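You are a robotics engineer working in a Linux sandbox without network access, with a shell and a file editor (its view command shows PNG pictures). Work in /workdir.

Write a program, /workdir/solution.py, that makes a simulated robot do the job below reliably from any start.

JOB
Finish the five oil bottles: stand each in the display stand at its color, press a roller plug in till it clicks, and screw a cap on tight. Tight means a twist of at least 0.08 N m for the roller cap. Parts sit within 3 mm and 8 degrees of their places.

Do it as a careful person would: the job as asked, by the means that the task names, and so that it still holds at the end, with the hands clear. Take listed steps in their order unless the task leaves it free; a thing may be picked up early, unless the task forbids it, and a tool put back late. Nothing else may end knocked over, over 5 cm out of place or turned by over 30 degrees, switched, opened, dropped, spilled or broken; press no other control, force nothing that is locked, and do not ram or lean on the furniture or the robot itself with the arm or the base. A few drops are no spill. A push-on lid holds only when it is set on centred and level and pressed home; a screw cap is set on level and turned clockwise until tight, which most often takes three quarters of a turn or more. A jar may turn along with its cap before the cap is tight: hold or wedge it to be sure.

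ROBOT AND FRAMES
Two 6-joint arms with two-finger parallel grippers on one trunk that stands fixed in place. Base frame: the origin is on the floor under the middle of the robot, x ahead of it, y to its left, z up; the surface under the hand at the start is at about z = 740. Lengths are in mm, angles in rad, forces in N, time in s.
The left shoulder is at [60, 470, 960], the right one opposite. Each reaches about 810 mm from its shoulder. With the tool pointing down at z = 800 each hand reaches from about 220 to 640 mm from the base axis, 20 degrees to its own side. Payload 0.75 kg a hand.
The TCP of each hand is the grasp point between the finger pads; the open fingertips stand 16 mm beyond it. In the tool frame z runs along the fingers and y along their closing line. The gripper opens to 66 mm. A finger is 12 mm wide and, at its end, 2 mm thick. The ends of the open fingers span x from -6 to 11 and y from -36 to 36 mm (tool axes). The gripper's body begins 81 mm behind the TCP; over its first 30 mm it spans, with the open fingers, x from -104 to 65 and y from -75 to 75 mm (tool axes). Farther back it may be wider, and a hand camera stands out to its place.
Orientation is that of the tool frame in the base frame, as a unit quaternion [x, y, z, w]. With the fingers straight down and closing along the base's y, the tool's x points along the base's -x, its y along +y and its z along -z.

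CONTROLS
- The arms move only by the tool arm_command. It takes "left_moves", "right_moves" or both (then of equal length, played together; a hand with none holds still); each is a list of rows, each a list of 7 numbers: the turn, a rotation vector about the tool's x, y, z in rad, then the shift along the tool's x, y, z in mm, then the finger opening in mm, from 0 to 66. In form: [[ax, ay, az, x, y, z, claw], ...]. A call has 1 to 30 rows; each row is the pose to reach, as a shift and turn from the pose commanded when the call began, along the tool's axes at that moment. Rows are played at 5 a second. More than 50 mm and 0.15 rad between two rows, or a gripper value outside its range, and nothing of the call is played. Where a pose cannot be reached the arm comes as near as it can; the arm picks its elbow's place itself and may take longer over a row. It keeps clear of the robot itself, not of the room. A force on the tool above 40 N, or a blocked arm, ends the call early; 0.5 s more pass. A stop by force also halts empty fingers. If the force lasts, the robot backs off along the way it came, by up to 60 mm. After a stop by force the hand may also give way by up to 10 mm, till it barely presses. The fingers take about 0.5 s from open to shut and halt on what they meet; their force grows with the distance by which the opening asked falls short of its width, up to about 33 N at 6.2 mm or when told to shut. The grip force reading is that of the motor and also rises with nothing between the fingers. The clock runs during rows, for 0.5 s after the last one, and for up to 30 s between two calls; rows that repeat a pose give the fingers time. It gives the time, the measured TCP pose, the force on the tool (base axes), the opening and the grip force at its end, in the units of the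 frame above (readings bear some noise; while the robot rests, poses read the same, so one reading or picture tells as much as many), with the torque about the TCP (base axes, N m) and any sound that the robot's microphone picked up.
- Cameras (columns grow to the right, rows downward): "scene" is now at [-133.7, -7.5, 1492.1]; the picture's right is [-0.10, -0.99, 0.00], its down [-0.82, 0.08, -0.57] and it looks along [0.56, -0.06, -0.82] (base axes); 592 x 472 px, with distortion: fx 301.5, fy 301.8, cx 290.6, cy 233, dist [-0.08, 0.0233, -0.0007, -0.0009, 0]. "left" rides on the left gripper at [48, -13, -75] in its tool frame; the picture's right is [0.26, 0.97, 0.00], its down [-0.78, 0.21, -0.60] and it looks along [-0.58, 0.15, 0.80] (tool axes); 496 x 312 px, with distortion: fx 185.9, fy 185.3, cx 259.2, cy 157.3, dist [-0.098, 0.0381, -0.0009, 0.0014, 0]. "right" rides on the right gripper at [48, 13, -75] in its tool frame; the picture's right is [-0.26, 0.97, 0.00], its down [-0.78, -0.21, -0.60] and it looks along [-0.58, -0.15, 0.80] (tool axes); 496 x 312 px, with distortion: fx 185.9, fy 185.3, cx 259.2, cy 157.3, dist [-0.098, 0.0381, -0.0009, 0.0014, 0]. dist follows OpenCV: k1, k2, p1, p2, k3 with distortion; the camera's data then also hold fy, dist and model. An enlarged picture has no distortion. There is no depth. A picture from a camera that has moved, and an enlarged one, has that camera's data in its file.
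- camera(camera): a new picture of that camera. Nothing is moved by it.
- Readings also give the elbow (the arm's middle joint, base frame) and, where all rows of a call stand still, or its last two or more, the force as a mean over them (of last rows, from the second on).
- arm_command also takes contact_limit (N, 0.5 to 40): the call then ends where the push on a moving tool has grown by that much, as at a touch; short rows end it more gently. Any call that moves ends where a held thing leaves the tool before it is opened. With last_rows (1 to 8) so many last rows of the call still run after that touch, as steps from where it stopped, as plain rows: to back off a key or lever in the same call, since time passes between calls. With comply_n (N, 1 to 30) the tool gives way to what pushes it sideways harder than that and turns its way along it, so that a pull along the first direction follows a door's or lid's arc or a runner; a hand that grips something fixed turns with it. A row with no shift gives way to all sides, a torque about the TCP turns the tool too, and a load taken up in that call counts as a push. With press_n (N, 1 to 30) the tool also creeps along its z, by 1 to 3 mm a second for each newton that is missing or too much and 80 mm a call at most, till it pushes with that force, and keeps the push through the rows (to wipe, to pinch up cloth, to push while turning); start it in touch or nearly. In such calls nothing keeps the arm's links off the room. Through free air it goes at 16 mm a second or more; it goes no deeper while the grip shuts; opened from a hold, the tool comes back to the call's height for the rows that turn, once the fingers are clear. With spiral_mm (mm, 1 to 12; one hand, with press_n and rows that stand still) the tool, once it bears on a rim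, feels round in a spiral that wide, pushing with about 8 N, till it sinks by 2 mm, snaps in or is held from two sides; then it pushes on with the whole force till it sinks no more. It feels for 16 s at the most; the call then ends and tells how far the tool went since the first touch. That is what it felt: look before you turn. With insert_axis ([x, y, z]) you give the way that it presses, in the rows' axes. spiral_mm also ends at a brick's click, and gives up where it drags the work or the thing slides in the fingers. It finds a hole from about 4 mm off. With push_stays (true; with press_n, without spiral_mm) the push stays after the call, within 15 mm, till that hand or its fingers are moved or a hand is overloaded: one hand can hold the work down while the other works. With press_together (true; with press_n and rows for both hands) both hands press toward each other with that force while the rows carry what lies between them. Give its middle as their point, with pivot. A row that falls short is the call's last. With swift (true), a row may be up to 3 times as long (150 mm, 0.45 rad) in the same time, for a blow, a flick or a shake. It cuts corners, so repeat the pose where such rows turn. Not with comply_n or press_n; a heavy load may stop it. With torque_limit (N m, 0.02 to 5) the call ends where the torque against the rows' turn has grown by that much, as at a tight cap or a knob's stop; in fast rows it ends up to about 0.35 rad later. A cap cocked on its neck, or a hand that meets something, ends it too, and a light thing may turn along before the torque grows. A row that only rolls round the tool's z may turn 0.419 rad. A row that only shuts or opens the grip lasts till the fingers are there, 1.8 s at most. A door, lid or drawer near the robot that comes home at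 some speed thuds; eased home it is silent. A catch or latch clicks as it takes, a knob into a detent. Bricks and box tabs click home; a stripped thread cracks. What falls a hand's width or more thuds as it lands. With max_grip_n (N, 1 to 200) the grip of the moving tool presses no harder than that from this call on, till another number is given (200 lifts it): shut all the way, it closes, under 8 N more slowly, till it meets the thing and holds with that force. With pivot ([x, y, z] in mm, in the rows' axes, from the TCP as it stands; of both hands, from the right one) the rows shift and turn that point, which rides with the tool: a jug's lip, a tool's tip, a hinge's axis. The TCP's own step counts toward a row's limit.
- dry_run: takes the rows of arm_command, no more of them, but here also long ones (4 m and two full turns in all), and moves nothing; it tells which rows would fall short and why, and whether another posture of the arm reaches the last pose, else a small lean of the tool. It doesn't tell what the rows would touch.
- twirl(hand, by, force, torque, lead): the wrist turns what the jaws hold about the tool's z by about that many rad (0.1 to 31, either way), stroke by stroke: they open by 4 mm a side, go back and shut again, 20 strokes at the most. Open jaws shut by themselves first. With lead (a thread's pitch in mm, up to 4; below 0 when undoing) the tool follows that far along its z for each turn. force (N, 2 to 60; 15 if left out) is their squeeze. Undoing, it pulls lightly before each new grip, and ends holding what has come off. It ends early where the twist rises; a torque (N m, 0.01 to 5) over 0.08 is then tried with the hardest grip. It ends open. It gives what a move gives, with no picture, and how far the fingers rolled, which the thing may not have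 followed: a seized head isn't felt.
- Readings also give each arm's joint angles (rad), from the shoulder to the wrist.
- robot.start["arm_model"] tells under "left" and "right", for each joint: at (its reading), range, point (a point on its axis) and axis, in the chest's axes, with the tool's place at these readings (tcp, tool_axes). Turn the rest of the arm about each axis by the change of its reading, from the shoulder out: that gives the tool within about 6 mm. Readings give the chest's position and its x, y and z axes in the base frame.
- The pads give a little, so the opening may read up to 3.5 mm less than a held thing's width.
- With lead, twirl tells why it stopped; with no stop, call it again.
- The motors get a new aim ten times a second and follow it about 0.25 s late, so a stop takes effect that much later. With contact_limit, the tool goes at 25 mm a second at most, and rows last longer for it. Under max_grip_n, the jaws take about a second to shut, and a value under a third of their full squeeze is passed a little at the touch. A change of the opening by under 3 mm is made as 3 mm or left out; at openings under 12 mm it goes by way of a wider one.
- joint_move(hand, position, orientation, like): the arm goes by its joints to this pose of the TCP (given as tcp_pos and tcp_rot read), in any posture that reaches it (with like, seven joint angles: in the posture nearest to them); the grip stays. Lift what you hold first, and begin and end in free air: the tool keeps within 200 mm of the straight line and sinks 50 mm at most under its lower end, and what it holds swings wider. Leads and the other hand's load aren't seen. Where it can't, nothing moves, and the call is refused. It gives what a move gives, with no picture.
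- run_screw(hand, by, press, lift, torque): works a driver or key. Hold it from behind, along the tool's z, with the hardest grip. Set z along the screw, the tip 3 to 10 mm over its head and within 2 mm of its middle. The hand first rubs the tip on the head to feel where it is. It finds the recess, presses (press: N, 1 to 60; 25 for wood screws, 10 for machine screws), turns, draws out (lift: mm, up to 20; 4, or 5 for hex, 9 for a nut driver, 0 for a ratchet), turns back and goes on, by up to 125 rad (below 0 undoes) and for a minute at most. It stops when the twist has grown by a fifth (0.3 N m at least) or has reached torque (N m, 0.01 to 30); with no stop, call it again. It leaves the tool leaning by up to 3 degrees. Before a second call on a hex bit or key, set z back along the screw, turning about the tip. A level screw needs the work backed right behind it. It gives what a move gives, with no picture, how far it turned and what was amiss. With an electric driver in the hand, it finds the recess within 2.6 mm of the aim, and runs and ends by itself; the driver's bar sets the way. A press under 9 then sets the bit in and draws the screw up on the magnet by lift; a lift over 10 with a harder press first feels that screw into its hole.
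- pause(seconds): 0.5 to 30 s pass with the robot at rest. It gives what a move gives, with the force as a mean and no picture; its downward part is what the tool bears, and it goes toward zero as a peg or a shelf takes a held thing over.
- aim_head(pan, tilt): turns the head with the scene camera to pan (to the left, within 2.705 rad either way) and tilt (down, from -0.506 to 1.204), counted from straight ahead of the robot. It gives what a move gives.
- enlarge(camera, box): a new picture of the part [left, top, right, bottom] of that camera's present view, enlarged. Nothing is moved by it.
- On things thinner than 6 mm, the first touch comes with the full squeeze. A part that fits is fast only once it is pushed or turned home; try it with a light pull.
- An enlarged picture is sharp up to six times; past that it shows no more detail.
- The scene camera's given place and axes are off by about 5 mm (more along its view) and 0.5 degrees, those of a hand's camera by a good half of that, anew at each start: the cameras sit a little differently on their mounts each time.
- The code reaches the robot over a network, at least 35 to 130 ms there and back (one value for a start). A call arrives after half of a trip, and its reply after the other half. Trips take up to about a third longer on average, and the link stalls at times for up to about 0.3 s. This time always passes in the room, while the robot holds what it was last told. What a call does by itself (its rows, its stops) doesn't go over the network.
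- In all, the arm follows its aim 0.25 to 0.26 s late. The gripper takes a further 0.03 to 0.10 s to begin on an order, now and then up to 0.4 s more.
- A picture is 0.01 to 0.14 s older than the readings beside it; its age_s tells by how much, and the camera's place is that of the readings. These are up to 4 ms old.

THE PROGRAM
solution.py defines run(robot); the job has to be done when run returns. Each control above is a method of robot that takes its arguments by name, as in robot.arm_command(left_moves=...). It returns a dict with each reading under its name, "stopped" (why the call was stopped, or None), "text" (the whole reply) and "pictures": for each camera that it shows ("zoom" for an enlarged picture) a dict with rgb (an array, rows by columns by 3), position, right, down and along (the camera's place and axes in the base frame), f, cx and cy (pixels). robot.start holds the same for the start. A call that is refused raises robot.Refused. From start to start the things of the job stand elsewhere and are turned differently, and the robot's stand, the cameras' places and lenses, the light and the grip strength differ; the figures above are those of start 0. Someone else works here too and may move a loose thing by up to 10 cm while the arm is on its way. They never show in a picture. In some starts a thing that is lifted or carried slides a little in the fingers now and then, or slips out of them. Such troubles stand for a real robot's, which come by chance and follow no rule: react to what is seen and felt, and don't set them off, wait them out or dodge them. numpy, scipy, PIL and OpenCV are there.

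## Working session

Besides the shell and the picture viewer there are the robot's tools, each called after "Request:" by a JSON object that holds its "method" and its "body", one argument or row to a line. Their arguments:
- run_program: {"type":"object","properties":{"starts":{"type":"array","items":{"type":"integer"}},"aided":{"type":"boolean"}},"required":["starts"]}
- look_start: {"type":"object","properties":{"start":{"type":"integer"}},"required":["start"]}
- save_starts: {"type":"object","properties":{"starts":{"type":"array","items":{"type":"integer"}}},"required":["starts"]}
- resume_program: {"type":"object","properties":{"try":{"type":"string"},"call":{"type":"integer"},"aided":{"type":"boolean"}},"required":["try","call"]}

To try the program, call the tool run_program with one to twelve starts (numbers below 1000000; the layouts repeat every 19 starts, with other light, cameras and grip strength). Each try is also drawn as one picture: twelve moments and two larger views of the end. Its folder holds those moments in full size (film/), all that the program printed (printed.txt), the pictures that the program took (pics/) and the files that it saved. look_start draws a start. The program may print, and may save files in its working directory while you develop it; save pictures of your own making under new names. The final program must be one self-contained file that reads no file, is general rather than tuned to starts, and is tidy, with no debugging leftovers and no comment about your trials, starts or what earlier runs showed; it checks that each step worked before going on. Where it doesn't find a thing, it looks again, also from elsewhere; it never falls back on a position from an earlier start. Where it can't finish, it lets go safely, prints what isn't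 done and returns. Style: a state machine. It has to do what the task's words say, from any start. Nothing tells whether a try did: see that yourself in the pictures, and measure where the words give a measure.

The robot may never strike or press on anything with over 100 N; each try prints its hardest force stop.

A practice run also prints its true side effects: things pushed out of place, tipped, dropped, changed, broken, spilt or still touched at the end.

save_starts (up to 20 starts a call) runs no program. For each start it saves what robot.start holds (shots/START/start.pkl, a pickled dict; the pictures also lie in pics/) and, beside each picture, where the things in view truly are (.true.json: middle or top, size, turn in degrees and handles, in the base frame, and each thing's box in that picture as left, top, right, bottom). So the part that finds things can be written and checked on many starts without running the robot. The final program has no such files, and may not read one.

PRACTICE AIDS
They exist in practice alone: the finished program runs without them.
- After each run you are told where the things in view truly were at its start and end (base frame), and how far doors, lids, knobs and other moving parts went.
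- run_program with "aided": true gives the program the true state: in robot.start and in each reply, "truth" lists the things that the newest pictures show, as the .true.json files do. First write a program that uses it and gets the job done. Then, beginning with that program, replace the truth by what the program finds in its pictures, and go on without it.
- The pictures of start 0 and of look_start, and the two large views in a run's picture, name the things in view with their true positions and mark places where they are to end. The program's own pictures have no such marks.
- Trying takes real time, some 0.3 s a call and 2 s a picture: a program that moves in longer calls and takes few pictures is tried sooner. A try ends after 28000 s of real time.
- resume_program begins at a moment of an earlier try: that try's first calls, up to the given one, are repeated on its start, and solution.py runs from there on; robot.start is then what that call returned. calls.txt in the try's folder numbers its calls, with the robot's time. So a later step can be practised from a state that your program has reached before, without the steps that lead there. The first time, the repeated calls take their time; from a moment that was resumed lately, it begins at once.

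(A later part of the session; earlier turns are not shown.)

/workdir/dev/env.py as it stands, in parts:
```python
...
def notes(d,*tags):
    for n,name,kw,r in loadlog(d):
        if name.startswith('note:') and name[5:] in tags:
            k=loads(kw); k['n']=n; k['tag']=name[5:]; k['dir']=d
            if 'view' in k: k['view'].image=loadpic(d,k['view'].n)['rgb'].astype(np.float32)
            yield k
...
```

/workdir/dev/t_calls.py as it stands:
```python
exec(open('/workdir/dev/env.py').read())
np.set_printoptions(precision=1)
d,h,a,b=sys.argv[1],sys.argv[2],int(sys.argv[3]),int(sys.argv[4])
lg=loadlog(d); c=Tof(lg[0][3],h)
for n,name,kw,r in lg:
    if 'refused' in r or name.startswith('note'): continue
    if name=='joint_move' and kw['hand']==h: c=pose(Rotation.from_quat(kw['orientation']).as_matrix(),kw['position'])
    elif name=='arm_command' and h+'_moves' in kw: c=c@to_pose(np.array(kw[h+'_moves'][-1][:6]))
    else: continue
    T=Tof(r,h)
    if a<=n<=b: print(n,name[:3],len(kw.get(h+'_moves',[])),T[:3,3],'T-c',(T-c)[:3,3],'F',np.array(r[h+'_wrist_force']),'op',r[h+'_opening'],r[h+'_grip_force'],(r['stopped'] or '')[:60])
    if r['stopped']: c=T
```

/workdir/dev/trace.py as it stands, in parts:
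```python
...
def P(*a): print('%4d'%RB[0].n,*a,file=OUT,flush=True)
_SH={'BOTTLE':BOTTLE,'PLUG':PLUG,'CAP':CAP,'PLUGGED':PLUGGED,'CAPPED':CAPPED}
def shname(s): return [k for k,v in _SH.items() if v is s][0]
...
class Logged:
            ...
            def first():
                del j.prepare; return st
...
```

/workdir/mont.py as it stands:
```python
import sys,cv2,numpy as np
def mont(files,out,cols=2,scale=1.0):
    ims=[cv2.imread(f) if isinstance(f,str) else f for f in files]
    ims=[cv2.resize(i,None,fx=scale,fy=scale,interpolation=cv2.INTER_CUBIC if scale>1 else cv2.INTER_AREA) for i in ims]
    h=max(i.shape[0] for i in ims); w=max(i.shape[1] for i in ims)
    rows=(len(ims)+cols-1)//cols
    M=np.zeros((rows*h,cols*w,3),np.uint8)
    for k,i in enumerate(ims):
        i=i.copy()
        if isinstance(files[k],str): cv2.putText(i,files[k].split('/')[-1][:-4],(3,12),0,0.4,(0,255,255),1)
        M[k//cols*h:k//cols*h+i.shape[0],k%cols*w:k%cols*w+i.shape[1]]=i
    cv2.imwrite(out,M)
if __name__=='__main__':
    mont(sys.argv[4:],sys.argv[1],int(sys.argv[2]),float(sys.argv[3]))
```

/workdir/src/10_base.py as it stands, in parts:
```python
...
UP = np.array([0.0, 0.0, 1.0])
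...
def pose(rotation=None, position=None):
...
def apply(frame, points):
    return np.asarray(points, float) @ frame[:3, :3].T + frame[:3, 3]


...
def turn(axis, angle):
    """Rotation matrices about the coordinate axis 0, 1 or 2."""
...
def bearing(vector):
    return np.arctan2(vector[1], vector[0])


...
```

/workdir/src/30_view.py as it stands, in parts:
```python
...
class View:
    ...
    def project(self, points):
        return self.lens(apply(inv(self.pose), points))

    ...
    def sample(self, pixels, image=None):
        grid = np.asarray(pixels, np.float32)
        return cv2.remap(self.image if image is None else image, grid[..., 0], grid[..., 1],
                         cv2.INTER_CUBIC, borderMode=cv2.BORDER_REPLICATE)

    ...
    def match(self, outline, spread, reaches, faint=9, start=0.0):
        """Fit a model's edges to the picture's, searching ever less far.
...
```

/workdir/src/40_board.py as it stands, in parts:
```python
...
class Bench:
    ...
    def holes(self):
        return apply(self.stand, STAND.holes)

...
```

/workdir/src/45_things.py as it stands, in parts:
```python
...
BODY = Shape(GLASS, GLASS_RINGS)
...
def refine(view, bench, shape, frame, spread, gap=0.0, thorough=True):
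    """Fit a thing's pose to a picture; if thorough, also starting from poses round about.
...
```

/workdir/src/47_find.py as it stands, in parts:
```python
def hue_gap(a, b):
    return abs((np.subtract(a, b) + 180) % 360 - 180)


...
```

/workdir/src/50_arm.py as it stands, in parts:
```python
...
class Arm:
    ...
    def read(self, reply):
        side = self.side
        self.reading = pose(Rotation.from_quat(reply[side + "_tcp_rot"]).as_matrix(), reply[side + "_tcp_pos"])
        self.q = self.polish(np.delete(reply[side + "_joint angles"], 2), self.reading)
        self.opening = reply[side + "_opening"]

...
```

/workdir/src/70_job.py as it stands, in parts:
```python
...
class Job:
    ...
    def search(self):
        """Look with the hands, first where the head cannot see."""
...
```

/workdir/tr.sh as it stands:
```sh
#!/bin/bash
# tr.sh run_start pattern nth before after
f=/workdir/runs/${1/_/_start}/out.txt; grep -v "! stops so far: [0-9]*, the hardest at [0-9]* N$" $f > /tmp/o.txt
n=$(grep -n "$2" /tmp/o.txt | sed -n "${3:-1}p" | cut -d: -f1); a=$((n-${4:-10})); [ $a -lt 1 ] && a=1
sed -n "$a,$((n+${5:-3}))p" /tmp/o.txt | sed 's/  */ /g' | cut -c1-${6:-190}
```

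```bash
cd /workdir && python3 dev/t_calls.py runs/034_start68 left 152 200 | cut -c1-120; ./tr.sh 034_68 "TROUBLE" 1 -14 34 160; sed -n 60,139p src/45_things.py
```

```text
152 arm 30 [532.8  35.8 835.8] T-c [-0.9  2.2 -4.6] F [ 3.0 -1.7  4.7] op 18.5 30.1 
153 arm 2 [532.7  36.0 835.3] T-c [-1.0  2.4 -5.1] F [ 3.4 -0.7  2.9] op 18.5 29.7 
156 arm 4 [532.1  35.2 829.0] T-c [-3.4  0.2 -6.0] F [-0.6 -0.6  3.4] op 18.5 30.1 
157 arm 3 [533.4  34.0 830.5] T-c [ -7.2   2.5 -18.8] F [-8.9  4.9  0.1] op 18.5 29.7 
158 arm 7 [533.9  33.1 825.4] T-c [-1.5 -1.7  3.3] F [-1.3  1.6 10.2] op 18.5 29.9 
159 arm 6 [532.9  34.3 835.9] T-c [ -7.2   5.8 -39.9] F [-1.8  0.4 -6.7] op 18.5 30.1 
162 arm 4 [533.9  33.8 833.4] T-c [-5.6  1.9 -8.1] F [-7.1  3.8  3.7] op 18.5 30.1 
163 arm 8 [535.4  34.2 824.5] T-c [-2.0  4.8 -3.9] F [-12.5  10.5   7.3] op 18.5 29.9 
164 arm 5 [532.6  34.4 833.8] T-c [ -3.7   4.4 -35.4] F [10.4 -7.3 -6.6] op 18.5 30.0 
167 arm 4 [535.0  32.8 831.0] T-c [ -4.8   2.7 -10.4] F [-15.0   8.6   2.7] op 18.5 29.6 
168 arm 3 [533.0  31.5 830.4] T-c [-0.8  2.0 -6.4] F [-1.4  1.1  2.4] op 18.5 29.9 
169 arm 7 [534.6  30.5 825.6] T-c [-5.3  0.5 -2.8] F [-13.1   8.2   6.8] op 18.5 30.2 
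170 arm 4 [534.7  31.7 838.0] T-c [ -7.6   3.3 -37.8] F [ 8.5 -6.4 -7.6] op 18.5 30.0 
173 arm 5 [531.5  34.7 826.2] T-c [-4.3 -0.5 -7.8] F [-3.6  3.1  3.1] op 18.5 29.5 
174 arm 3 [535.5  33.4 831.5] T-c [ -8.0   3.4 -37.1] F [-3.6  1.0 -5.6] op 18.5 29.8 
175 arm 3 [534.7  33.6 830.8] T-c [ -4.0   1.7 -31.4] F [ 14.0 -10.2  -6.3] op 18.5 29.8 
176 arm 7 [535.6  34.6 823.1] T-c [-0.2  0.1  1.5] F [-11.8   7.9   9.6] op 18.5 29.7 
177 arm 6 [534.4  34.7 834.9] T-c [ -5.7   6.9 -40.5] F [-1.6  0.6 -8.1] op 18.5 30.1 
180 arm 4 [536.2  32.2 831.6] T-c [-5.4  1.4 -9.8] F [-8.4  6.0  3.9] op 18.5 29.7 
181 arm 7 [536.4  32.9 824.2] T-c [-1.2 -0.3  2.3] F [-11.4   8.3   9.6] op 18.5 30.1 
182 arm 6 [535.7  33.5 836.4] T-c [ -6.2   6.9 -39.4] F [-1.9  0.3 -7.1] op 18.5 29.7 
185 arm 4 [532.5  33.9 831.1] T-c [-0.9  3.5 -3.8] F [ 4.2 -1.1  3.4] op 18.5 30.1 
186 arm 3 [533.1  31.5 832.5] T-c [-2.8  4.2 -8.9] F [-6.4  4.7  3.3] op 18.5 29.5 
187 arm 8 [533.1  30.4 825.5] T-c [0.1 0.5 3.5] F [-9.9  7.7  9.2] op 18.5 30.1 
188 arm 5 [533.0  31.5 834.4] T-c [ -8.2   4.1 -41.4] F [-0.2 -0.5 -7.3] op 18.5 29.7 
191 arm 4 [536.6  29.5 830.6] T-c [ -4.2   1.8 -10.7] F [-14.8   9.4   3.0] op 18.5 30.4 
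192 arm 3 [535.8  30.1 829.2] T-c [ -3.2   3.9 -33.6] F [14.9 -9.0 -5.6] op 18.5 30.2 
193 arm 6 [536.3  28.2 825.2] T-c [1.3 0.5 3.3] F [-0.2  2.1  9.1] op 18.5 29.9 
194 arm 6 [536.6  28.7 836.6] T-c [ -7.1   2.9 -39.5] F [ 2.4 -3.6 -7.7] op 18.5 29.9 
197 arm 5 [532.9  34.7 826.8] T-c [ -7.4   2.5 -35.9] F [ 17.4 -11.5  -5.8] op 18.5 29.9 
198 arm 3 [534.8  34.2 831.5] T-c [ -8.2   4.0 -37.3] F [-3.8  0.6 -6.8] op 18.5 29.8 
199 arm 7 [535.3  34.3 823.3] T-c [1.2 2.0 1.3] F [2.0 0.5 7.4] op 18.5 29.7 
200 arm 6 [533.6  33.2 837.4] T-c [ -6.9   5.2 -38.4] F [-3.0  1.9 -6.9] op 18.5 29.8 
BOTTLE = Part("bottle", GLASS + NECK, GLASS_RINGS + [(7.1, 69)], LABEL + (57.3,),
              mark=38, width=20, hold=36, bite=7, seat=0, rim=18.5)
PLUG = Part("plug", [(4.6, 0), (5.25, 0.8), (5.25, 7.69), *ROLLER + (0, 7.7)], [(4.8, 0.1), *ROLLER_RINGS + (0, 7.7)], (7.69, 9.21),
            mark=12, width=14, hold=10.3, bite=4, seat=65.5, rim=69)
CAP = Part("cap", SLEEVE, SLEEVE_RINGS, (), mark=16, width=21.2, hold=17, bite=7, seat=62, rim=84.6)
PARTS = (BOTTLE, PLUG, CAP)
BODY = Shape(GLASS, GLASS_RINGS)
PLUGGED = Shape([*GLASS, *NECK, *ROLLER + (0, 69)], [*GLASS_RINGS, *ROLLER_RINGS + (0, 69)], joint=69)
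CAPPED = Shape([*GLASS, (8, 56.49), *SLEEVE + (0, 56.5)], [*GLASS_RINGS, *SLEEVE_RINGS + (0, 56.5)], joint=56.5)


class Thing:
    """A bottle, plug or cap and what is known of it."""

    def __init__(self, shape, frame):
        self.shape, self.frame = shape, frame
        self.score = 0.0
        self.place = None       # of a bottle: the index of its colour
        self.heading = 0.0      # of a cap: how surely its axis points to the closed end

    @property
    def axis(self):
        return self.frame[:3, 2]

    @property
    def centre(self):
        return self.at(self.shape.length / 2)

    @property
    def upright(self):
        return abs(self.axis[2]) > 0.7

    def at(self, height):
        return self.frame[:3, 3] + np.multiply.outer(height, self.axis)

    def distance(self, points):
        local = apply(inv(self.frame), points)
        half = self.shape.length / 2
        excess = np.stack([norm(local[..., :2], axis=-1) - self.shape.radius, abs(local[..., 2] - half) - half], -1)
        return norm(np.maximum(excess, 0), axis=-1) + np.minimum(excess.max(-1), 0)


def lying(shape, centre, yaw):
    """The frame of a thing on its side; its x points down."""
    rotation = turn(2, yaw) @ turn(1, np.pi / 2)
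    return pose(rotation, centre - rotation[:, 2] * shape.length / 2)


def visible_edges(view, bench, shape, frame, step):
    """The edge points of a thing that show: in its own frame, as pixels, their normals, and their share."""
    eye = view.pose[:3, 3]
    points, tangents = shape.outline(apply(inv(frame), eye), step)
    relative = inv(view.pose) @ frame
    pixels, normals = view.trace(apply(relative, points), tangents @ relative[:3, :3].T)
    keep = view.shows(pixels) & ~bench.screens(apply(frame, points), eye)
    return points[keep], pixels[keep], normals[keep], keep.mean()


def refine(view, bench, shape, frame, spread, gap=0.0, thorough=True):
    """Fit a thing's pose to a picture; if thorough, also starting from poses round about.

    spread is that of two turns (in degrees) and three shifts in its own frame, and of the gap at its joint.
    """
    middle = pose(None, UP * shape.length / 2)

    def moved(x):
        return frame @ middle @ to_pose(np.insert(x, 2, 0)) @ inv(middle)

    def outline(x):
        points, _, normals, _ = visible_edges(view, bench, shape, moved(x), shape.radius / 10)
        rise = (points[:, 2:] >= shape.joint) * UP
        return normals, lambda values: view.project(apply(moved(values), points + (gap + values[5]) * rise))

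    scale = view.scale(frame[:3, 3])
    reaches = np.geomspace(max(2.5 * scale, 3), max(0.6 * scale, 2), 5)
    spread = np.diag(np.multiply(spread, [DEG, DEG, 1, 1, 1, 1]) ** 2)
    steps = 2.7 * turn(2, np.arange(6 * thorough) * np.pi / 3)[..., 0] @ view.pose[:3, :3].T @ frame[:3, :3]
    fits = [view.match(outline, spread, reaches, faint=6, start=np.r_[0, 0, step, 0]) for step in [np.zeros(3), *steps]]
    fit = max(fits, key=lambda fit: fit.share + 0.03 * (fit is fits[0]))
    return moved(fit.values), fit./tr.sh: line 4: n--14: arithmetic syntax error in expression (error token is "14")
sed: -e expression #1, char 1: unknown command: ','
```

```bash
cd /workdir && cat > dev/t_stat.py <<'E'
import sys,re,collections
import numpy as np
att=collections.defaultdict(list); first=collections.defaultdict(list); rel=[]; fol=[]; nol=collections.Counter(); pr=[]
for d in sys.argv[1:]:
    L=[re.sub(' +',' ',l.strip()) for l in open(d+'/out.txt')]
    part=None; st=None; k=0; r0={}; r1={}; new=False
    for l in L:
        m=re.match(r'\d+ ([A-Z_]+) t\d+ ?(.?)',l)
        if m:
            if st=='INSERT': att[part].append(k)
            st=m.group(1); k=0
            if st=='GRASP': part=m.group(2); new=True
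        if 'no locate' in l: nol[st]+=1
        if 'fit check_load' in l:
            k+=1
            v=[float(x) for x in re.findall(r'-?\d+\.\d+',l)]
            first[part,new].append((v[:6],d[-2:]+':'+l.split()[0])); new=False
        m=re.search(r'examine (\d) stage (\d).* rel (-?\d+)',l)
        if m: r0.setdefault(m.group(1),int(m.group(3))); r1[m.group(1)]=int(m.group(3))
        if 'follow' in l: fol.append([float(x) for x in re.findall(r'-?\d+\.\d+',l)])
        m=re.search(r'press (\w+) .*steps (\d+)',l)
        if m: pr.append(st[0]+m.group(1)[0]+m.group(2))
    print(d,'rel',[(r1[k]-r0[k]+180)%360-180 for k in sorted(r0)],*pr); pr=[]
for p in att: print(p,sorted(collections.Counter(att[p]).items()))
np.set_printoptions(precision=2,suppress=True)
for p in sorted(first):
    a=np.array([v for v,_ in first[p]]); print(p,len(a),'share min %.2f'%a[:,0].min(),'mean',a[:,1:].mean(0),'sd',a[:,1:].std(0),'max',abs(a[:,1:]).max(0),[first[p][i][1] for i in abs(a[:,[2,3,5]]).argmax(0)])
print('follow max',abs(np.array(fol)).max(0),dict(nol))
E
python3 dev/t_stat.py runs/034_start*
```

```text
runs/034_start58 rel [0, 0, 0, 0, 0] IF4 IF4 IF4 IT5 IT7 IT4 IT6 PF9 IT7
runs/034_start61 rel []
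runs/034_start64 rel [1, 0, -1, -1, -1] IT6 IT4 IT5 IF4 IF7 PT2 IF7 PT4
runs/034_start67 rel [0, 0, 0, 0, 0] IT7 IT3 IF4 IF4 IF4 IF4 IF4 IF4 IF4 IT6 IT3 IT4
runs/034_start68 rel [0, -1, 1, -1, 0] IT5 IT4 IT6 IT4 IT4
runs/034_start69 rel [0, 0, 0, -1, 0] IF7 PT3 IT6 IT4 IT7 IF4 IF7 PT5
runs/034_start70 rel [0, 1, -1, 1, 0] IT6 IT4 IT3 IT7 IT4
runs/034_start71 rel [0, 0, 0, 0, 0] IT3 IT3 IT4 IT5 IF4 IT6
runs/034_start72 rel [0, 0, 0, -1, 1] IT5 IT3 IT7 IF4 IF4 IF4 IT4 IF4 IF4 IF4 IT4
runs/034_start73 rel [-1, 0, -1, -1, 0] IT3 IT4 IT5 IT4 IT4
runs/034_start74 rel [0, 1, 0, 0, 0] IT4 IT5 IT3 IT7 IF7 PT5
runs/034_start75 rel [0, -1, 0, 0, 0] IT6 IT7 IT6 IT5 IT4
b [(1, 51), (2, 7), (3, 1), (4, 2), (8, 1)]
p [(1, 48), (2, 3), (4, 3), (8, 1)]
c [(1, 55)]
('b', False) 84 share min 0.51 mean [ 0.08  0.29 -0.2   0.06 -0.01] sd [0.23 0.53 0.37 0.16 0.34] max [0.8 2.1 1.  0.5 2.5] ['69:182', '61:122', '58:140']
('b', True) 65 share min 0.59 mean [-0.06 -0.92  0.76  0.14 -0.13] sd [0.66 0.92 1.11 0.67 0.76] max [1.7 5.8 3.4 1.9 2.5] ['58:138', '69:133', '58:138']
('c', False) 55 share min 0.71 mean [-0.04 -0.73  0.13 -0.01  0.03] sd [0.19 0.56 0.31 0.06 0.2 ] max [0.5 2.2 1.4 0.2 0.7] ['74:685', '72:584', '75:638']
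('c', True) 56 share min 0.80 mean [-0.06 -0.39 -0.42  0.39  0.13] sd [0.4  0.64 0.65 0.81 0.88] max [1.  1.6 2.6 1.9 2.2] ['68:521', '69:617', '74:537']
('p', False) 74 share min 0.44 mean [-0.06 -0.15 -0.14  0.04  0.04] sd [0.27 0.74 0.67 0.22 0.25] max [0.9 4.2 3.1 1.3 1.1] ['67:347', '67:347', '71:307']
('p', True) 55 share min 0.45 mean [-0.03  0.49 -0.4   0.46  0.16] sd [0.46 0.56 0.6  0.78 0.95] max [1.3 1.7 2.5 1.7 2.3] ['67:205', '64:224', '69:318']
follow max [0.  0.  0.  3.7 1.6 0.5] {'GRASP': 18, 'APPROACH': 6, 'INSERT': 3, 'SCREW': 1, 'TIGHTEN': 1}
```

```bash
cd /workdir && awk '$1>=296 && $1<=385' runs/034_start67/out.txt | sed 's/  */ /g' | cut -c1-150; grep -c "no locate" runs/034*/out.txt
```

```text
 300 press False sank [0.5 0.4 0.3] steps 4
 302 fit check_load share 0.78/91 [-0.1 0.1] [-0.2 0.0 0.1] err [ 0.3 -3.2 0.6] tilt 0/0
 304 fit seat share 0.61/93 [-0.1 -0.3] [-0.2 -2.8 -0.7] err [ 0.3 -1.3 -0.2] tilt 0/0
 305 line [ 1.6 -1.5 1.0]
 307 line [0.9 1.0 3.5]
 312 press False sank [0.4 0.6 0.2] steps 4
 314 fit check_load share 0.75/87 [-0.0 -0.4] [ 0.1 -0.0 0.1] err [ 0.0 -3.4 0.1] tilt 1/0
 316 fit seat share 0.57/87 [-0.0 -0.2] [-0.3 -2.6 -0.8] err [ 0.2 -1.2 -0.3] tilt 0/0
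 317 line [-0.0 -0.5 0.5]
 318 line [-0.8 0.5 3.7]
 323 press False sank [-0.3 -0.5 -0.7] steps 4
 325 fit check_load share 0.59/68 [-0.0 -1.9] [-0.4 -0.8 -0.0] err [ 2.0 -4.4 0.0] tilt 10/2
 327 fit seat share 0.67/101 [-0.0 -0.3] [ 0.6 -3.0 -0.9] err [ 1.0 -0.6 -0.4] tilt 0/0
 328 line [0.2 0.9 1.9]
 329 line [1.8 0.7 4.0]
 334 press False sank [-0.3 0.3 -0.7] steps 4
 336 fit check_load share 0.44/47 [ 0.3 -1.9] [1.8 0.6 0.3] err [ 1.0 -3.5 -0.6] tilt 8/2
 338 fit seat share 0.61/94 [-0.1 -0.2] [-0.0 -2.9 -0.9] err [ 0.4 -0.6 -0.4] tilt 0/0
 339 line [-0.4 -1.0 -0.7]
 340 line [-0.1 0.1 3.4]
 345 press False sank [0.9 0.4 1.2] steps 4
 347 fit check_load share 0.83/86 [ 0.2 -4.2] [ 3.1 0.1 -0.2] err [ 0.4 -0.9 -0.6] tilt 7/4
 349 fit seat share 0.64/97 [-0.0 -0.4] [ 0.3 -2.8 -0.8] err [ 0.6 -0.6 -0.4] tilt 0/0
 350 line [ 0.1 -0.2 -1.2]
 351 line [0.2 0.8 2.6]
 357 ! heard: snap
 358 press True sank [-0.7 -1.6 -7.4] steps 6
 359 CHECK t701 
 363 examine 1 stage 3 gap 0.3 bottle [ -0.7 -0.7 791.0] t0 plug [ 0.3 -0.7 830.0] t1 stand [482.0 -12.0 763.0] t0
 363 APPROACH t708 p 317,-78L57 0.76 -> shelf p 473,-251L-90 0.00 right cost 2.1 lean 90 skew 90 open 37
 366 obs =p 321,-33L-176 0.74; =p 318,-78L57 0.71;
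 366 GRASP t717 p 318,-78L57 0.71 -> shelf p 473,-251L-90 0.00 right cost 2.1 lean 90 skew 90 open 37
 369 fit grasp share 0.78/168 [0.3 0.7] [-0.5 0.3 -0.0] err [1.0 0.2 0.5] tilt 93/93
 372 line [ 0.6 -0.9 0.8]
 376 CARRY t742 opening 22.6
 376 SHELVE t742 
 379 line [1.8 0.6 1.1]
 380 APPROACH t758 p 473,-251L-90 0.71 -> 4 right cost 0.2 lean 51 skew 0 open 29
 384 obs =c 398,-250L-98 0.90/1.1; =c 393,-197L-103 0.85/0.8; =c 412,-306L6 0.82/0.8; =c 548,-256L177 0.73/0.9; =p 474,-250L-90 0.69;
 384 GRASP t768 p 474,-250L-90 0.69 -> 4 right cost 0.2 lean 51 skew -0 open 29
runs/034_start58/out.txt:1
runs/034_start61/out.txt:3
runs/034_start64/out.txt:1
runs/034_start67/out.txt:2
runs/034_start68/out.txt:2
runs/034_start69/out.txt:3
runs/034_start70/out.txt:2
runs/034_start71/out.txt:4
runs/034_start72/out.txt:2
runs/034_start73/out.txt:4
runs/034_start74/out.txt:4
runs/034_start75/out.txt:1
```

```bash
cd /workdir && ./tr.sh 034_58 "PRESS_HOME" 1 16 8 170; python3 dev/t_calls.py runs/034_start69 right 222 236 | cut -c1-110; grep -h "no locate" -B3 runs/034_start7[134]/out.txt | grep -E "GRASP|APPROACH|INSERT" | sed 's/  */ /g' | cut -c1-130
```

```text
 355 APPROACH t788 p 514,-295L-90 0.77 -> 4 right cost 0.2 lean 46 skew 0 open 29
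 359 obs =c 435,-292S 0.93/2.7; =c 435,-242S 0.91/2.8; =c 424,-165L-95 0.83/1.3; =c 527,-199L-115 0.80/1.0; =c 591,-259L-2 0.78/0.6; =p 513,-295L-90 0.67;
 359 GRASP t798 p 513,-295L-90 0.67 -> 4 right cost 0.2 lean 56 skew 0 open 29
 362 fit grasp share 0.84/183 [-0.1 -0.2] [-0.2 -0.1 -0.8] err [ 0.7 -1.4 0.4] tilt 93/93
 364 line [-0.9 0.5 -0.2]
 366 CARRY t816 opening 12.9
 367 fit check_load share 0.78/62 [0.1 0.7] [0.4 1.1 1.1] err [ 0.4 -1.5 0.8] tilt 94/94
 368 INSERT t823 
 369 fit check_load share 0.81/64 [-0.0 0.6] [ 0.1 -0.0 -0.1] err [-2.1 0.2 -0.4] tilt 1/1
 371 fit seat share 0.80/125 [ 0.1 -0.5] [-1.0 0.1 -0.2] err [-1.9 -0.6 0.3] tilt 0/1
 372 line [-1.0 0.5 -2.8]
 375 line [ 0.6 -0.1 3.3]
 381 ! heard: snap
 382 press True sank [-1.1 -0.5 -7.8] steps 6
 383 CHECK t841 
 386 examine 4 stage 3 gap 0.1 bottle [ 0.4 -0.3 791.0] t0 plug [ 0.4 -0.3 830.0] t0 stand [483.0 -12.0 763.0] t0
 386 PRESS_HOME t845 
 400 press False sank [ 0.3 0.3 -1.7] steps 9
 401 CHECK t869 
 404 examine 0 stage 1 gap 0.0 bottle [ -0.4 -0.1 791.0] t0 stand [483.0 -12.0 763.0] t0
 404 APPROACH t873 p 324,-196L-110 0.73 -> shelf p 514,-295L-90 0.00 right cost 4.3 lean 90 skew -90 open 32
 407 obs =p 324,-196L-111 0.73;
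 407 GRASP t881 p 324,-196L-111 0.73 -> shelf p 514,-295L-90 0.00 right cost 4.3 lean 90 skew -90 open 32
 410 fit grasp share 0.73/156 [-0.7 1.3] [-0.3 -0.2 -0.3] err [0.2 0.5 0.5] tilt 93/93
 412 line [-0.3 -0.5 1.1]
222 arm 14 [535.3 -68.9 871.6] T-c [-1.2 -1.5 -6.0] F [-0.9  0.1  3.1] op 28.9 0.0 
224 arm 6 [534.7 -67.8 847.1] T-c [ 0.1 -3.2 -5.6] F [3.3 2.8 4.6] op 28.9 0.1 
225 arm 3 [534.5 -65.6 848.7] T-c [ -5.0  -6.9 -36.4] F [ 2.4  3.5 -5.4] op 28.9 0.1 
226 arm 3 [534.8 -65.5 849.8] T-c [ -4.7  -6.8 -35.3] F [ 1.3  1.1 -0.6] op 13.3 33.3 
227 arm 5 [534.7 -66.1 847.9] T-c [2.9 2.1 8.4] F [ 5.8  6.6 12.7] op 13.1 33.1 
228 arm 4 [534.5 -65.8 847.2] T-c [ 4.5  3.5 14.7] F [ 5.2  5.8 15.4] op 13.1 32.7 
229 arm 4 [534.1 -66.2 846.4] T-c [ 5.8  4.4 20.8] F [-6.9 -6.6 15.7] op 13.1 33.5 
230 arm 4 [534.3 -66.5 846.0] T-c [ 7.4  5.2 27.4] F [ 2.7  2.8 19.7] op 13.1 33.2 
231 arm 4 [534.1 -66.3 844.0] T-c [ 8.8  6.3 32.3] F [-6.7 -6.0 20.0] op 13.1 32.8 
232 arm 4 [535.5 -65.1 843.1] T-c [11.7  8.6 38.3] F [11.5 11.2 28.5] op 13.1 32.8 
233 arm 4 [535.6 -65.3 842.8] T-c [14.3 10.3 44.8] F [ 8.3  8.7 29.7] op 13.1 33.0 
234 arm 4 [535.3 -65.2 842.6] T-c [16.7 12.3 51.3] F [ 6.1  5.7 33.4] op 13.1 33.6 
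235 arm 4 [535.4 -65.6 843.6] T-c [19.3 13.9 58.9] F [-4.0 -4.0  1.6] op 13.3 32.7 stopped in row 3 (right han
236 arm 10 [537.9 -62.5 898.7] T-c [ -2.1  -1.4 -21.3] F [-0.3  0.6 -7.4] op 21.3 0.1 
 196 APPROACH t444 p 358,-334L-78 0.76 -> 4 right cost 0.4 lean 56 skew -0 open 29
 199 GRASP t452 p 357,-334L-77 0.76 -> 4 right cost 0.4 lean 56 skew -0 open 29
 428 APPROACH t941 c 523,-407L113 0.84/1.4 -> 4 right cost 0.3 lean 56 skew 0 open 35
 431 GRASP t947 c 524,-407L113 0.82/1.6 -> 4 right cost 0.3 lean 56 skew 0 open 35
 124 APPROACH t303 b4 297,23L-179 0.74 -> shelf b 384,-58L90 0.00 right cost 1.2 lean 90 skew 0 open 34
 127 GRASP t311 b4 297,23L179 0.79 -> shelf b 384,-58L90 0.00 right cost 1.2 lean 90 skew 0 open 34
 167 APPROACH t396 b1 298,199L176 0.81 -> shelf b 384,-58L-90 0.00 left cost 1.2 lean 120 skew -0 open 34
 171 GRASP t405 b1 298,199L176 0.81 -> shelf b 384,-58L-90 0.00 left cost 1.2 lean 120 skew -0 open 34
 295 APPROACH t646 p 305,-211L178 0.75 -> shelf p 384,-58L150 0.00 right cost 1.1 lean 90 skew 0 open 29
 298 GRASP t652 p 305,-212L179 0.76 -> shelf p 384,-58L150 0.00 right cost 1.1 lean 90 skew 0 open 29
 199 APPROACH t523 b4 245,69L174 0.82 -> shelf b 452,213L59 0.00 left cost 1.1 lean 90 skew 0 open 34
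 202 GRASP t532 b4 245,69L174 0.82 -> shelf b 452,213L59 0.00 left cost 1.1 lean 90 skew 0 open 34
 538 INSERT t1296 
 722 APPROACH t1868 c 600,-321L76 0.87/2.0 -> shelf c 492,-326L-90 0.00/0.0 right cost 1.2 lean 105 skew 0 open 35
 725 GRASP t1878 c 600,-318L76 0.85/2.0 -> shelf c 492,-326L-90 0.00/0.0 right cost 1.2 lean 105 skew 0 open 35
```

```bash
cd /workdir && grep -n "examine 0" runs/034_start58/out.txt | head -4 | sed 's/  */ /g'; cat > dev/t_exerr.py <<'E'
import sys,re
for d in sys.argv[1:]:
    for l in open(d+'/out.txt'):
        m=re.search(r'examine (\d) stage (\d)',l)
        if m:
            s=int(m.group(2)); t=0 if 'bottle' not in l else 3 if ' cap ' in l else 2 if 'plug' in l else 1
            if t!=[0,1,2,2,3,3][s]: print(d,re.sub(' +',' ',l.strip()))
E
python3 dev/t_exerr.py runs/034*; cat dev/t_ex.py
```

```text
91: 184 examine 0 stage 2 gap 0.1 bottle [ -0.2 0.2 791.0] t0 stand [483.0 -12.0 763.0] t0
198: 404 examine 0 stage 1 gap 0.0 bottle [ -0.4 -0.1 791.0] t0 stand [483.0 -12.0 763.0] t0
222: 446 examine 0 stage 3 gap 0.0 bottle [ 0.5 -0.3 791.0] t0 plug [ 0.5 -0.3 830.0] t1 stand [483.0 -12.0 763.0] t0
337: 703 examine 0 stage 4 gap 5.2 bottle [ -0.1 -0.5 791.0] t0 plug [ -0.1 -0.5 830.0] t0 cap [ -0.1 -0.5 835.0] t0 stand [479.0 -13.0 763.0] t0 rel -141
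runs/034_start58 184 examine 0 stage 2 gap 0.1 bottle [ -0.2 0.2 791.0] t0 stand [483.0 -12.0 763.0] t0
exec(open('/workdir/dev/env.py').read())
ims=[]; jobs={}
for a in sys.argv[1:]:
    if not a.isdigit(): d='runs/'+a.replace('_','_start'); jobs[d]=[]
    else: jobs[d].append(int(a))
_r=refine; L=[]
def refine(v,b,s,f,sp,gap=0,**k):
    F,fit=_r(v,b,s,f,sp,gap,**k); L.append((fit.share,s,gap,F,fit)); return F,fit
for d,N in jobs.items():
  for k in notes(d,'examine'):
    if k['n'] not in N: continue
    w,v=k['world'],k['view']; v.pose=shifted(v.pose,-1.6*UP*('031' in d)); p=w.places[k['index']]; L.clear(); w.examine(v,p)
    print(k['n'],*['%s %.2f %s g%.1f;'%(shname(s),sh,fit.values[2:5],g+fit.values[5]) for sh,s,g,F,fit in L])
    sh,s,g,F,fit=max(L,key=lambda x:x[0])
    im=draw(v,w.bench,[Thing(s,pose(None,w.bench.holes()[p.index]))],col=(0,0,255)); im=draw(v,w.bench,[Thing(s,F)],im)
    c=v.project(w.bench.holes()[p.index]+52*UP).astype(int); x0=int(np.clip(c[0]-80,0,im.shape[1]-160))
    ims.append(label(np.ascontiguousarray(im[:,x0:x0+160]),'%d s%d %.1f'%(k['n'],p.stage,p.gap)))
c=min(8,len(ims))
while len(ims)%c: ims.append(ims[0]*0)
cv2.imwrite('pics/show.png',np.vstack([np.hstack(ims[i:i+c]) for i in range(0,len(ims),c)]))
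```

```bash
cd /workdir && python3 dev/t_ex.py 034_58 184 404 446
```

```text
Traceback (most recent call last):
  File "/workdir/dev/t_ex.py", line 13, in <module>
    print(k['n'],*['%s %.2f %s g%.1f;'%(shname(s),sh,fit.values[2:5],g+fit.values[5]) for sh,s,g,F,fit in L])
                                        ~~~~~~^^^
  File "<string>", line 7, in shname
IndexError: list index out of range
```

View /workdir/pics/show.png

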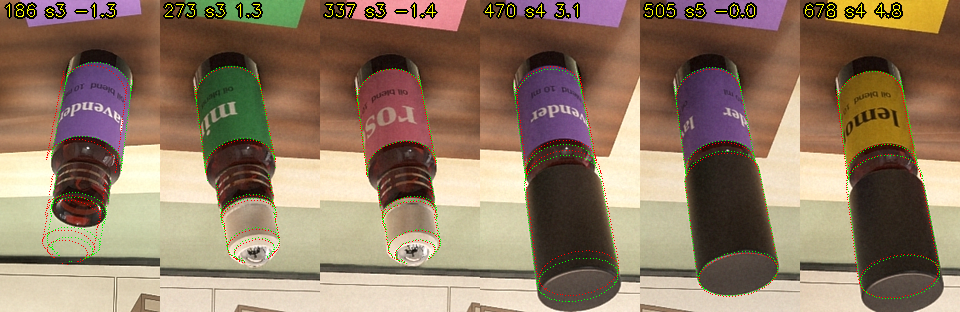

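```bash
cd /workdir && sed -i "s/_SH={'BOTTLE':BOTTLE,/_SH={'BODY':BODY,'BOTTLE':BOTTLE,/" dev/trace.py && python3 dev/t_ex.py 034_58 184 404 446
```

```text
184 BODY 0.89 [-0.9  0.5  0.1] g0.0; PLUGGED 0.59 [-0.1  0.0  0.1] g0.1; PLUGGED 0.52 [-0.2  0.1  0.2] g3.9;
404 BODY 0.89 [-0.6 -0.5  0.1] g0.0; BOTTLE 0.74 [-0.4 -0.1  0.6] g0.0;
446 BODY 0.88 [-0.3 -0.7  0.1] g0.0; PLUGGED 0.78 [-0.1 -0.0  0.1] g0.0; PLUGGED 0.59 [-0.0 -0.0  0.1] g3.5;
```

View /workdir/pics/show.png

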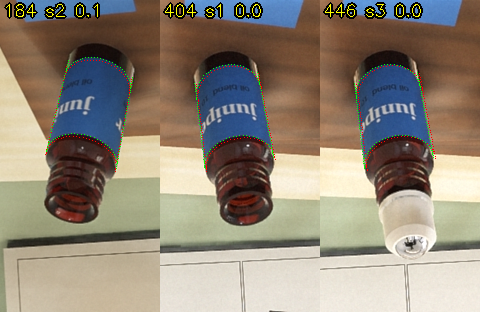

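```bash
cd /workdir && sed -n 40,70p dev/env.py; cat > dev/t_ex3.py <<'E'
exec(open('/workdir/dev/env.py').read())
import re
out=[]
for d in sys.argv[1:]:
  T={}
  for l in open(d+'/out.txt'):
    if 'examine' in l: T[int(l.split()[0])]=0 if 'bottle' not in l else 3 if ' cap ' in l else 2 if 'plug' in l else 1
  for k in notes(d,'examine'):
    w,view=k['world'],k['view']; p=w.places[k['index']]; hole=w.bench.holes()[p.index]
    if T[k['n']]==3 and k['n']%4: continue
    frame, body = refine(view, w.bench, BODY, pose(None, hole), (1, 1, 1.5, 1.5, 0.7, 0.01))
    spokes = turn(2, bearing(view.pose[:3, 3] - hole) + np.linspace(-1.1, 1.1, 12))[..., 0]
    def colours(radius, low, high):
        points = apply(frame, radius * spokes + np.linspace(low, high, 9)[:, None, None] * UP)
        return cv2.split(cv2.cvtColor(view.sample(view.project(points)).clip(0, 255) / 255, cv2.COLOR_RGB2HSV))
    white = np.percentile(view.image.max(2), 90) / 255
    h,s,v=colours(-2.5, 68.5, 70); hue,sat,_=colours(9,28,49)
    nearest = np.argmin([hue_gap(hue, other.colour[0]) for other in w.places], 0)
    out.append((T[k['n']],np.median(v)/white,np.median(v*(1-s))/white,np.median(colours(-7,78,87)[2])/white,body.share,np.mean((nearest == p.index) & (sat > 0.15))))
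out=np.array(out)
for t in range(4):
    a=out[out[:,0]==t]
    if len(a): print(t,len(a),'min',a.min(0)[1:],'med',np.median(a,0)[1:],'max',a.max(0)[1:])
E
timeout 550 python3 dev/t_ex3.py runs/034_start*
```

```text
    full=[View(loadpic(d,n)) for n,name,kw,r in lg if name=='camera' and kw['camera']=='scene'][0]
    return Bench(planar(c[0],c[1],0,749)),things,full,zs
exec(open('/workdir/dev/trace.py').read().replace("open('out.txt','w')","sys.stdout"))
def notes(d,*tags):
    for n,name,kw,r in loadlog(d):
        if name.startswith('note:') and name[5:] in tags:
            k=loads(kw); k['n']=n; k['tag']=name[5:]; k['dir']=d
            if 'view' in k: k['view'].image=loadpic(d,k['view'].n)['rgb'].astype(np.float32)
            yield k
def label(im,s):
    cv2.putText(im,s,(3,16),0,.55,(0,0,0),3); cv2.putText(im,s,(3,16),0,.55,(0,255,255),1); return im
def truths(d):
    lg=loadlog(d); off=[k['off'] for k in notes(d,'state') if k['off'] is not None][0]
    out={}
    for n,name,kw,r in lg:
        if r.get('pictures'):
            out[n]=[t for t in map(truething,r.get('truth',[])) if t]
            for t in out[n]: t.frame=inv(off)@t.frame
    return out
Place.clicked=True
0 10 min [0.8 0.6 0.7 0.2 0.0] med [1.0 0.7 0.8 0.4 0.0] max [1.0 0.8 0.8 0.4 0.4]
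1 81 min [0.2 0.1 0.7 0.6 0.9] med [0.3 0.1 0.8 0.8 0.9] max [0.5 0.1 1.0 0.9 1.0]
2 62 min [0.6 0.4 0.7 0.7 0.9] med [0.7 0.5 0.8 0.8 0.9] max [0.8 0.7 1.0 0.9 1.0]
3 58 min [0.1 0.1 0.1 0.6 0.9] med [0.2 0.1 0.3 0.8 0.9] max [0.2 0.2 0.4 0.9 1.0]
```

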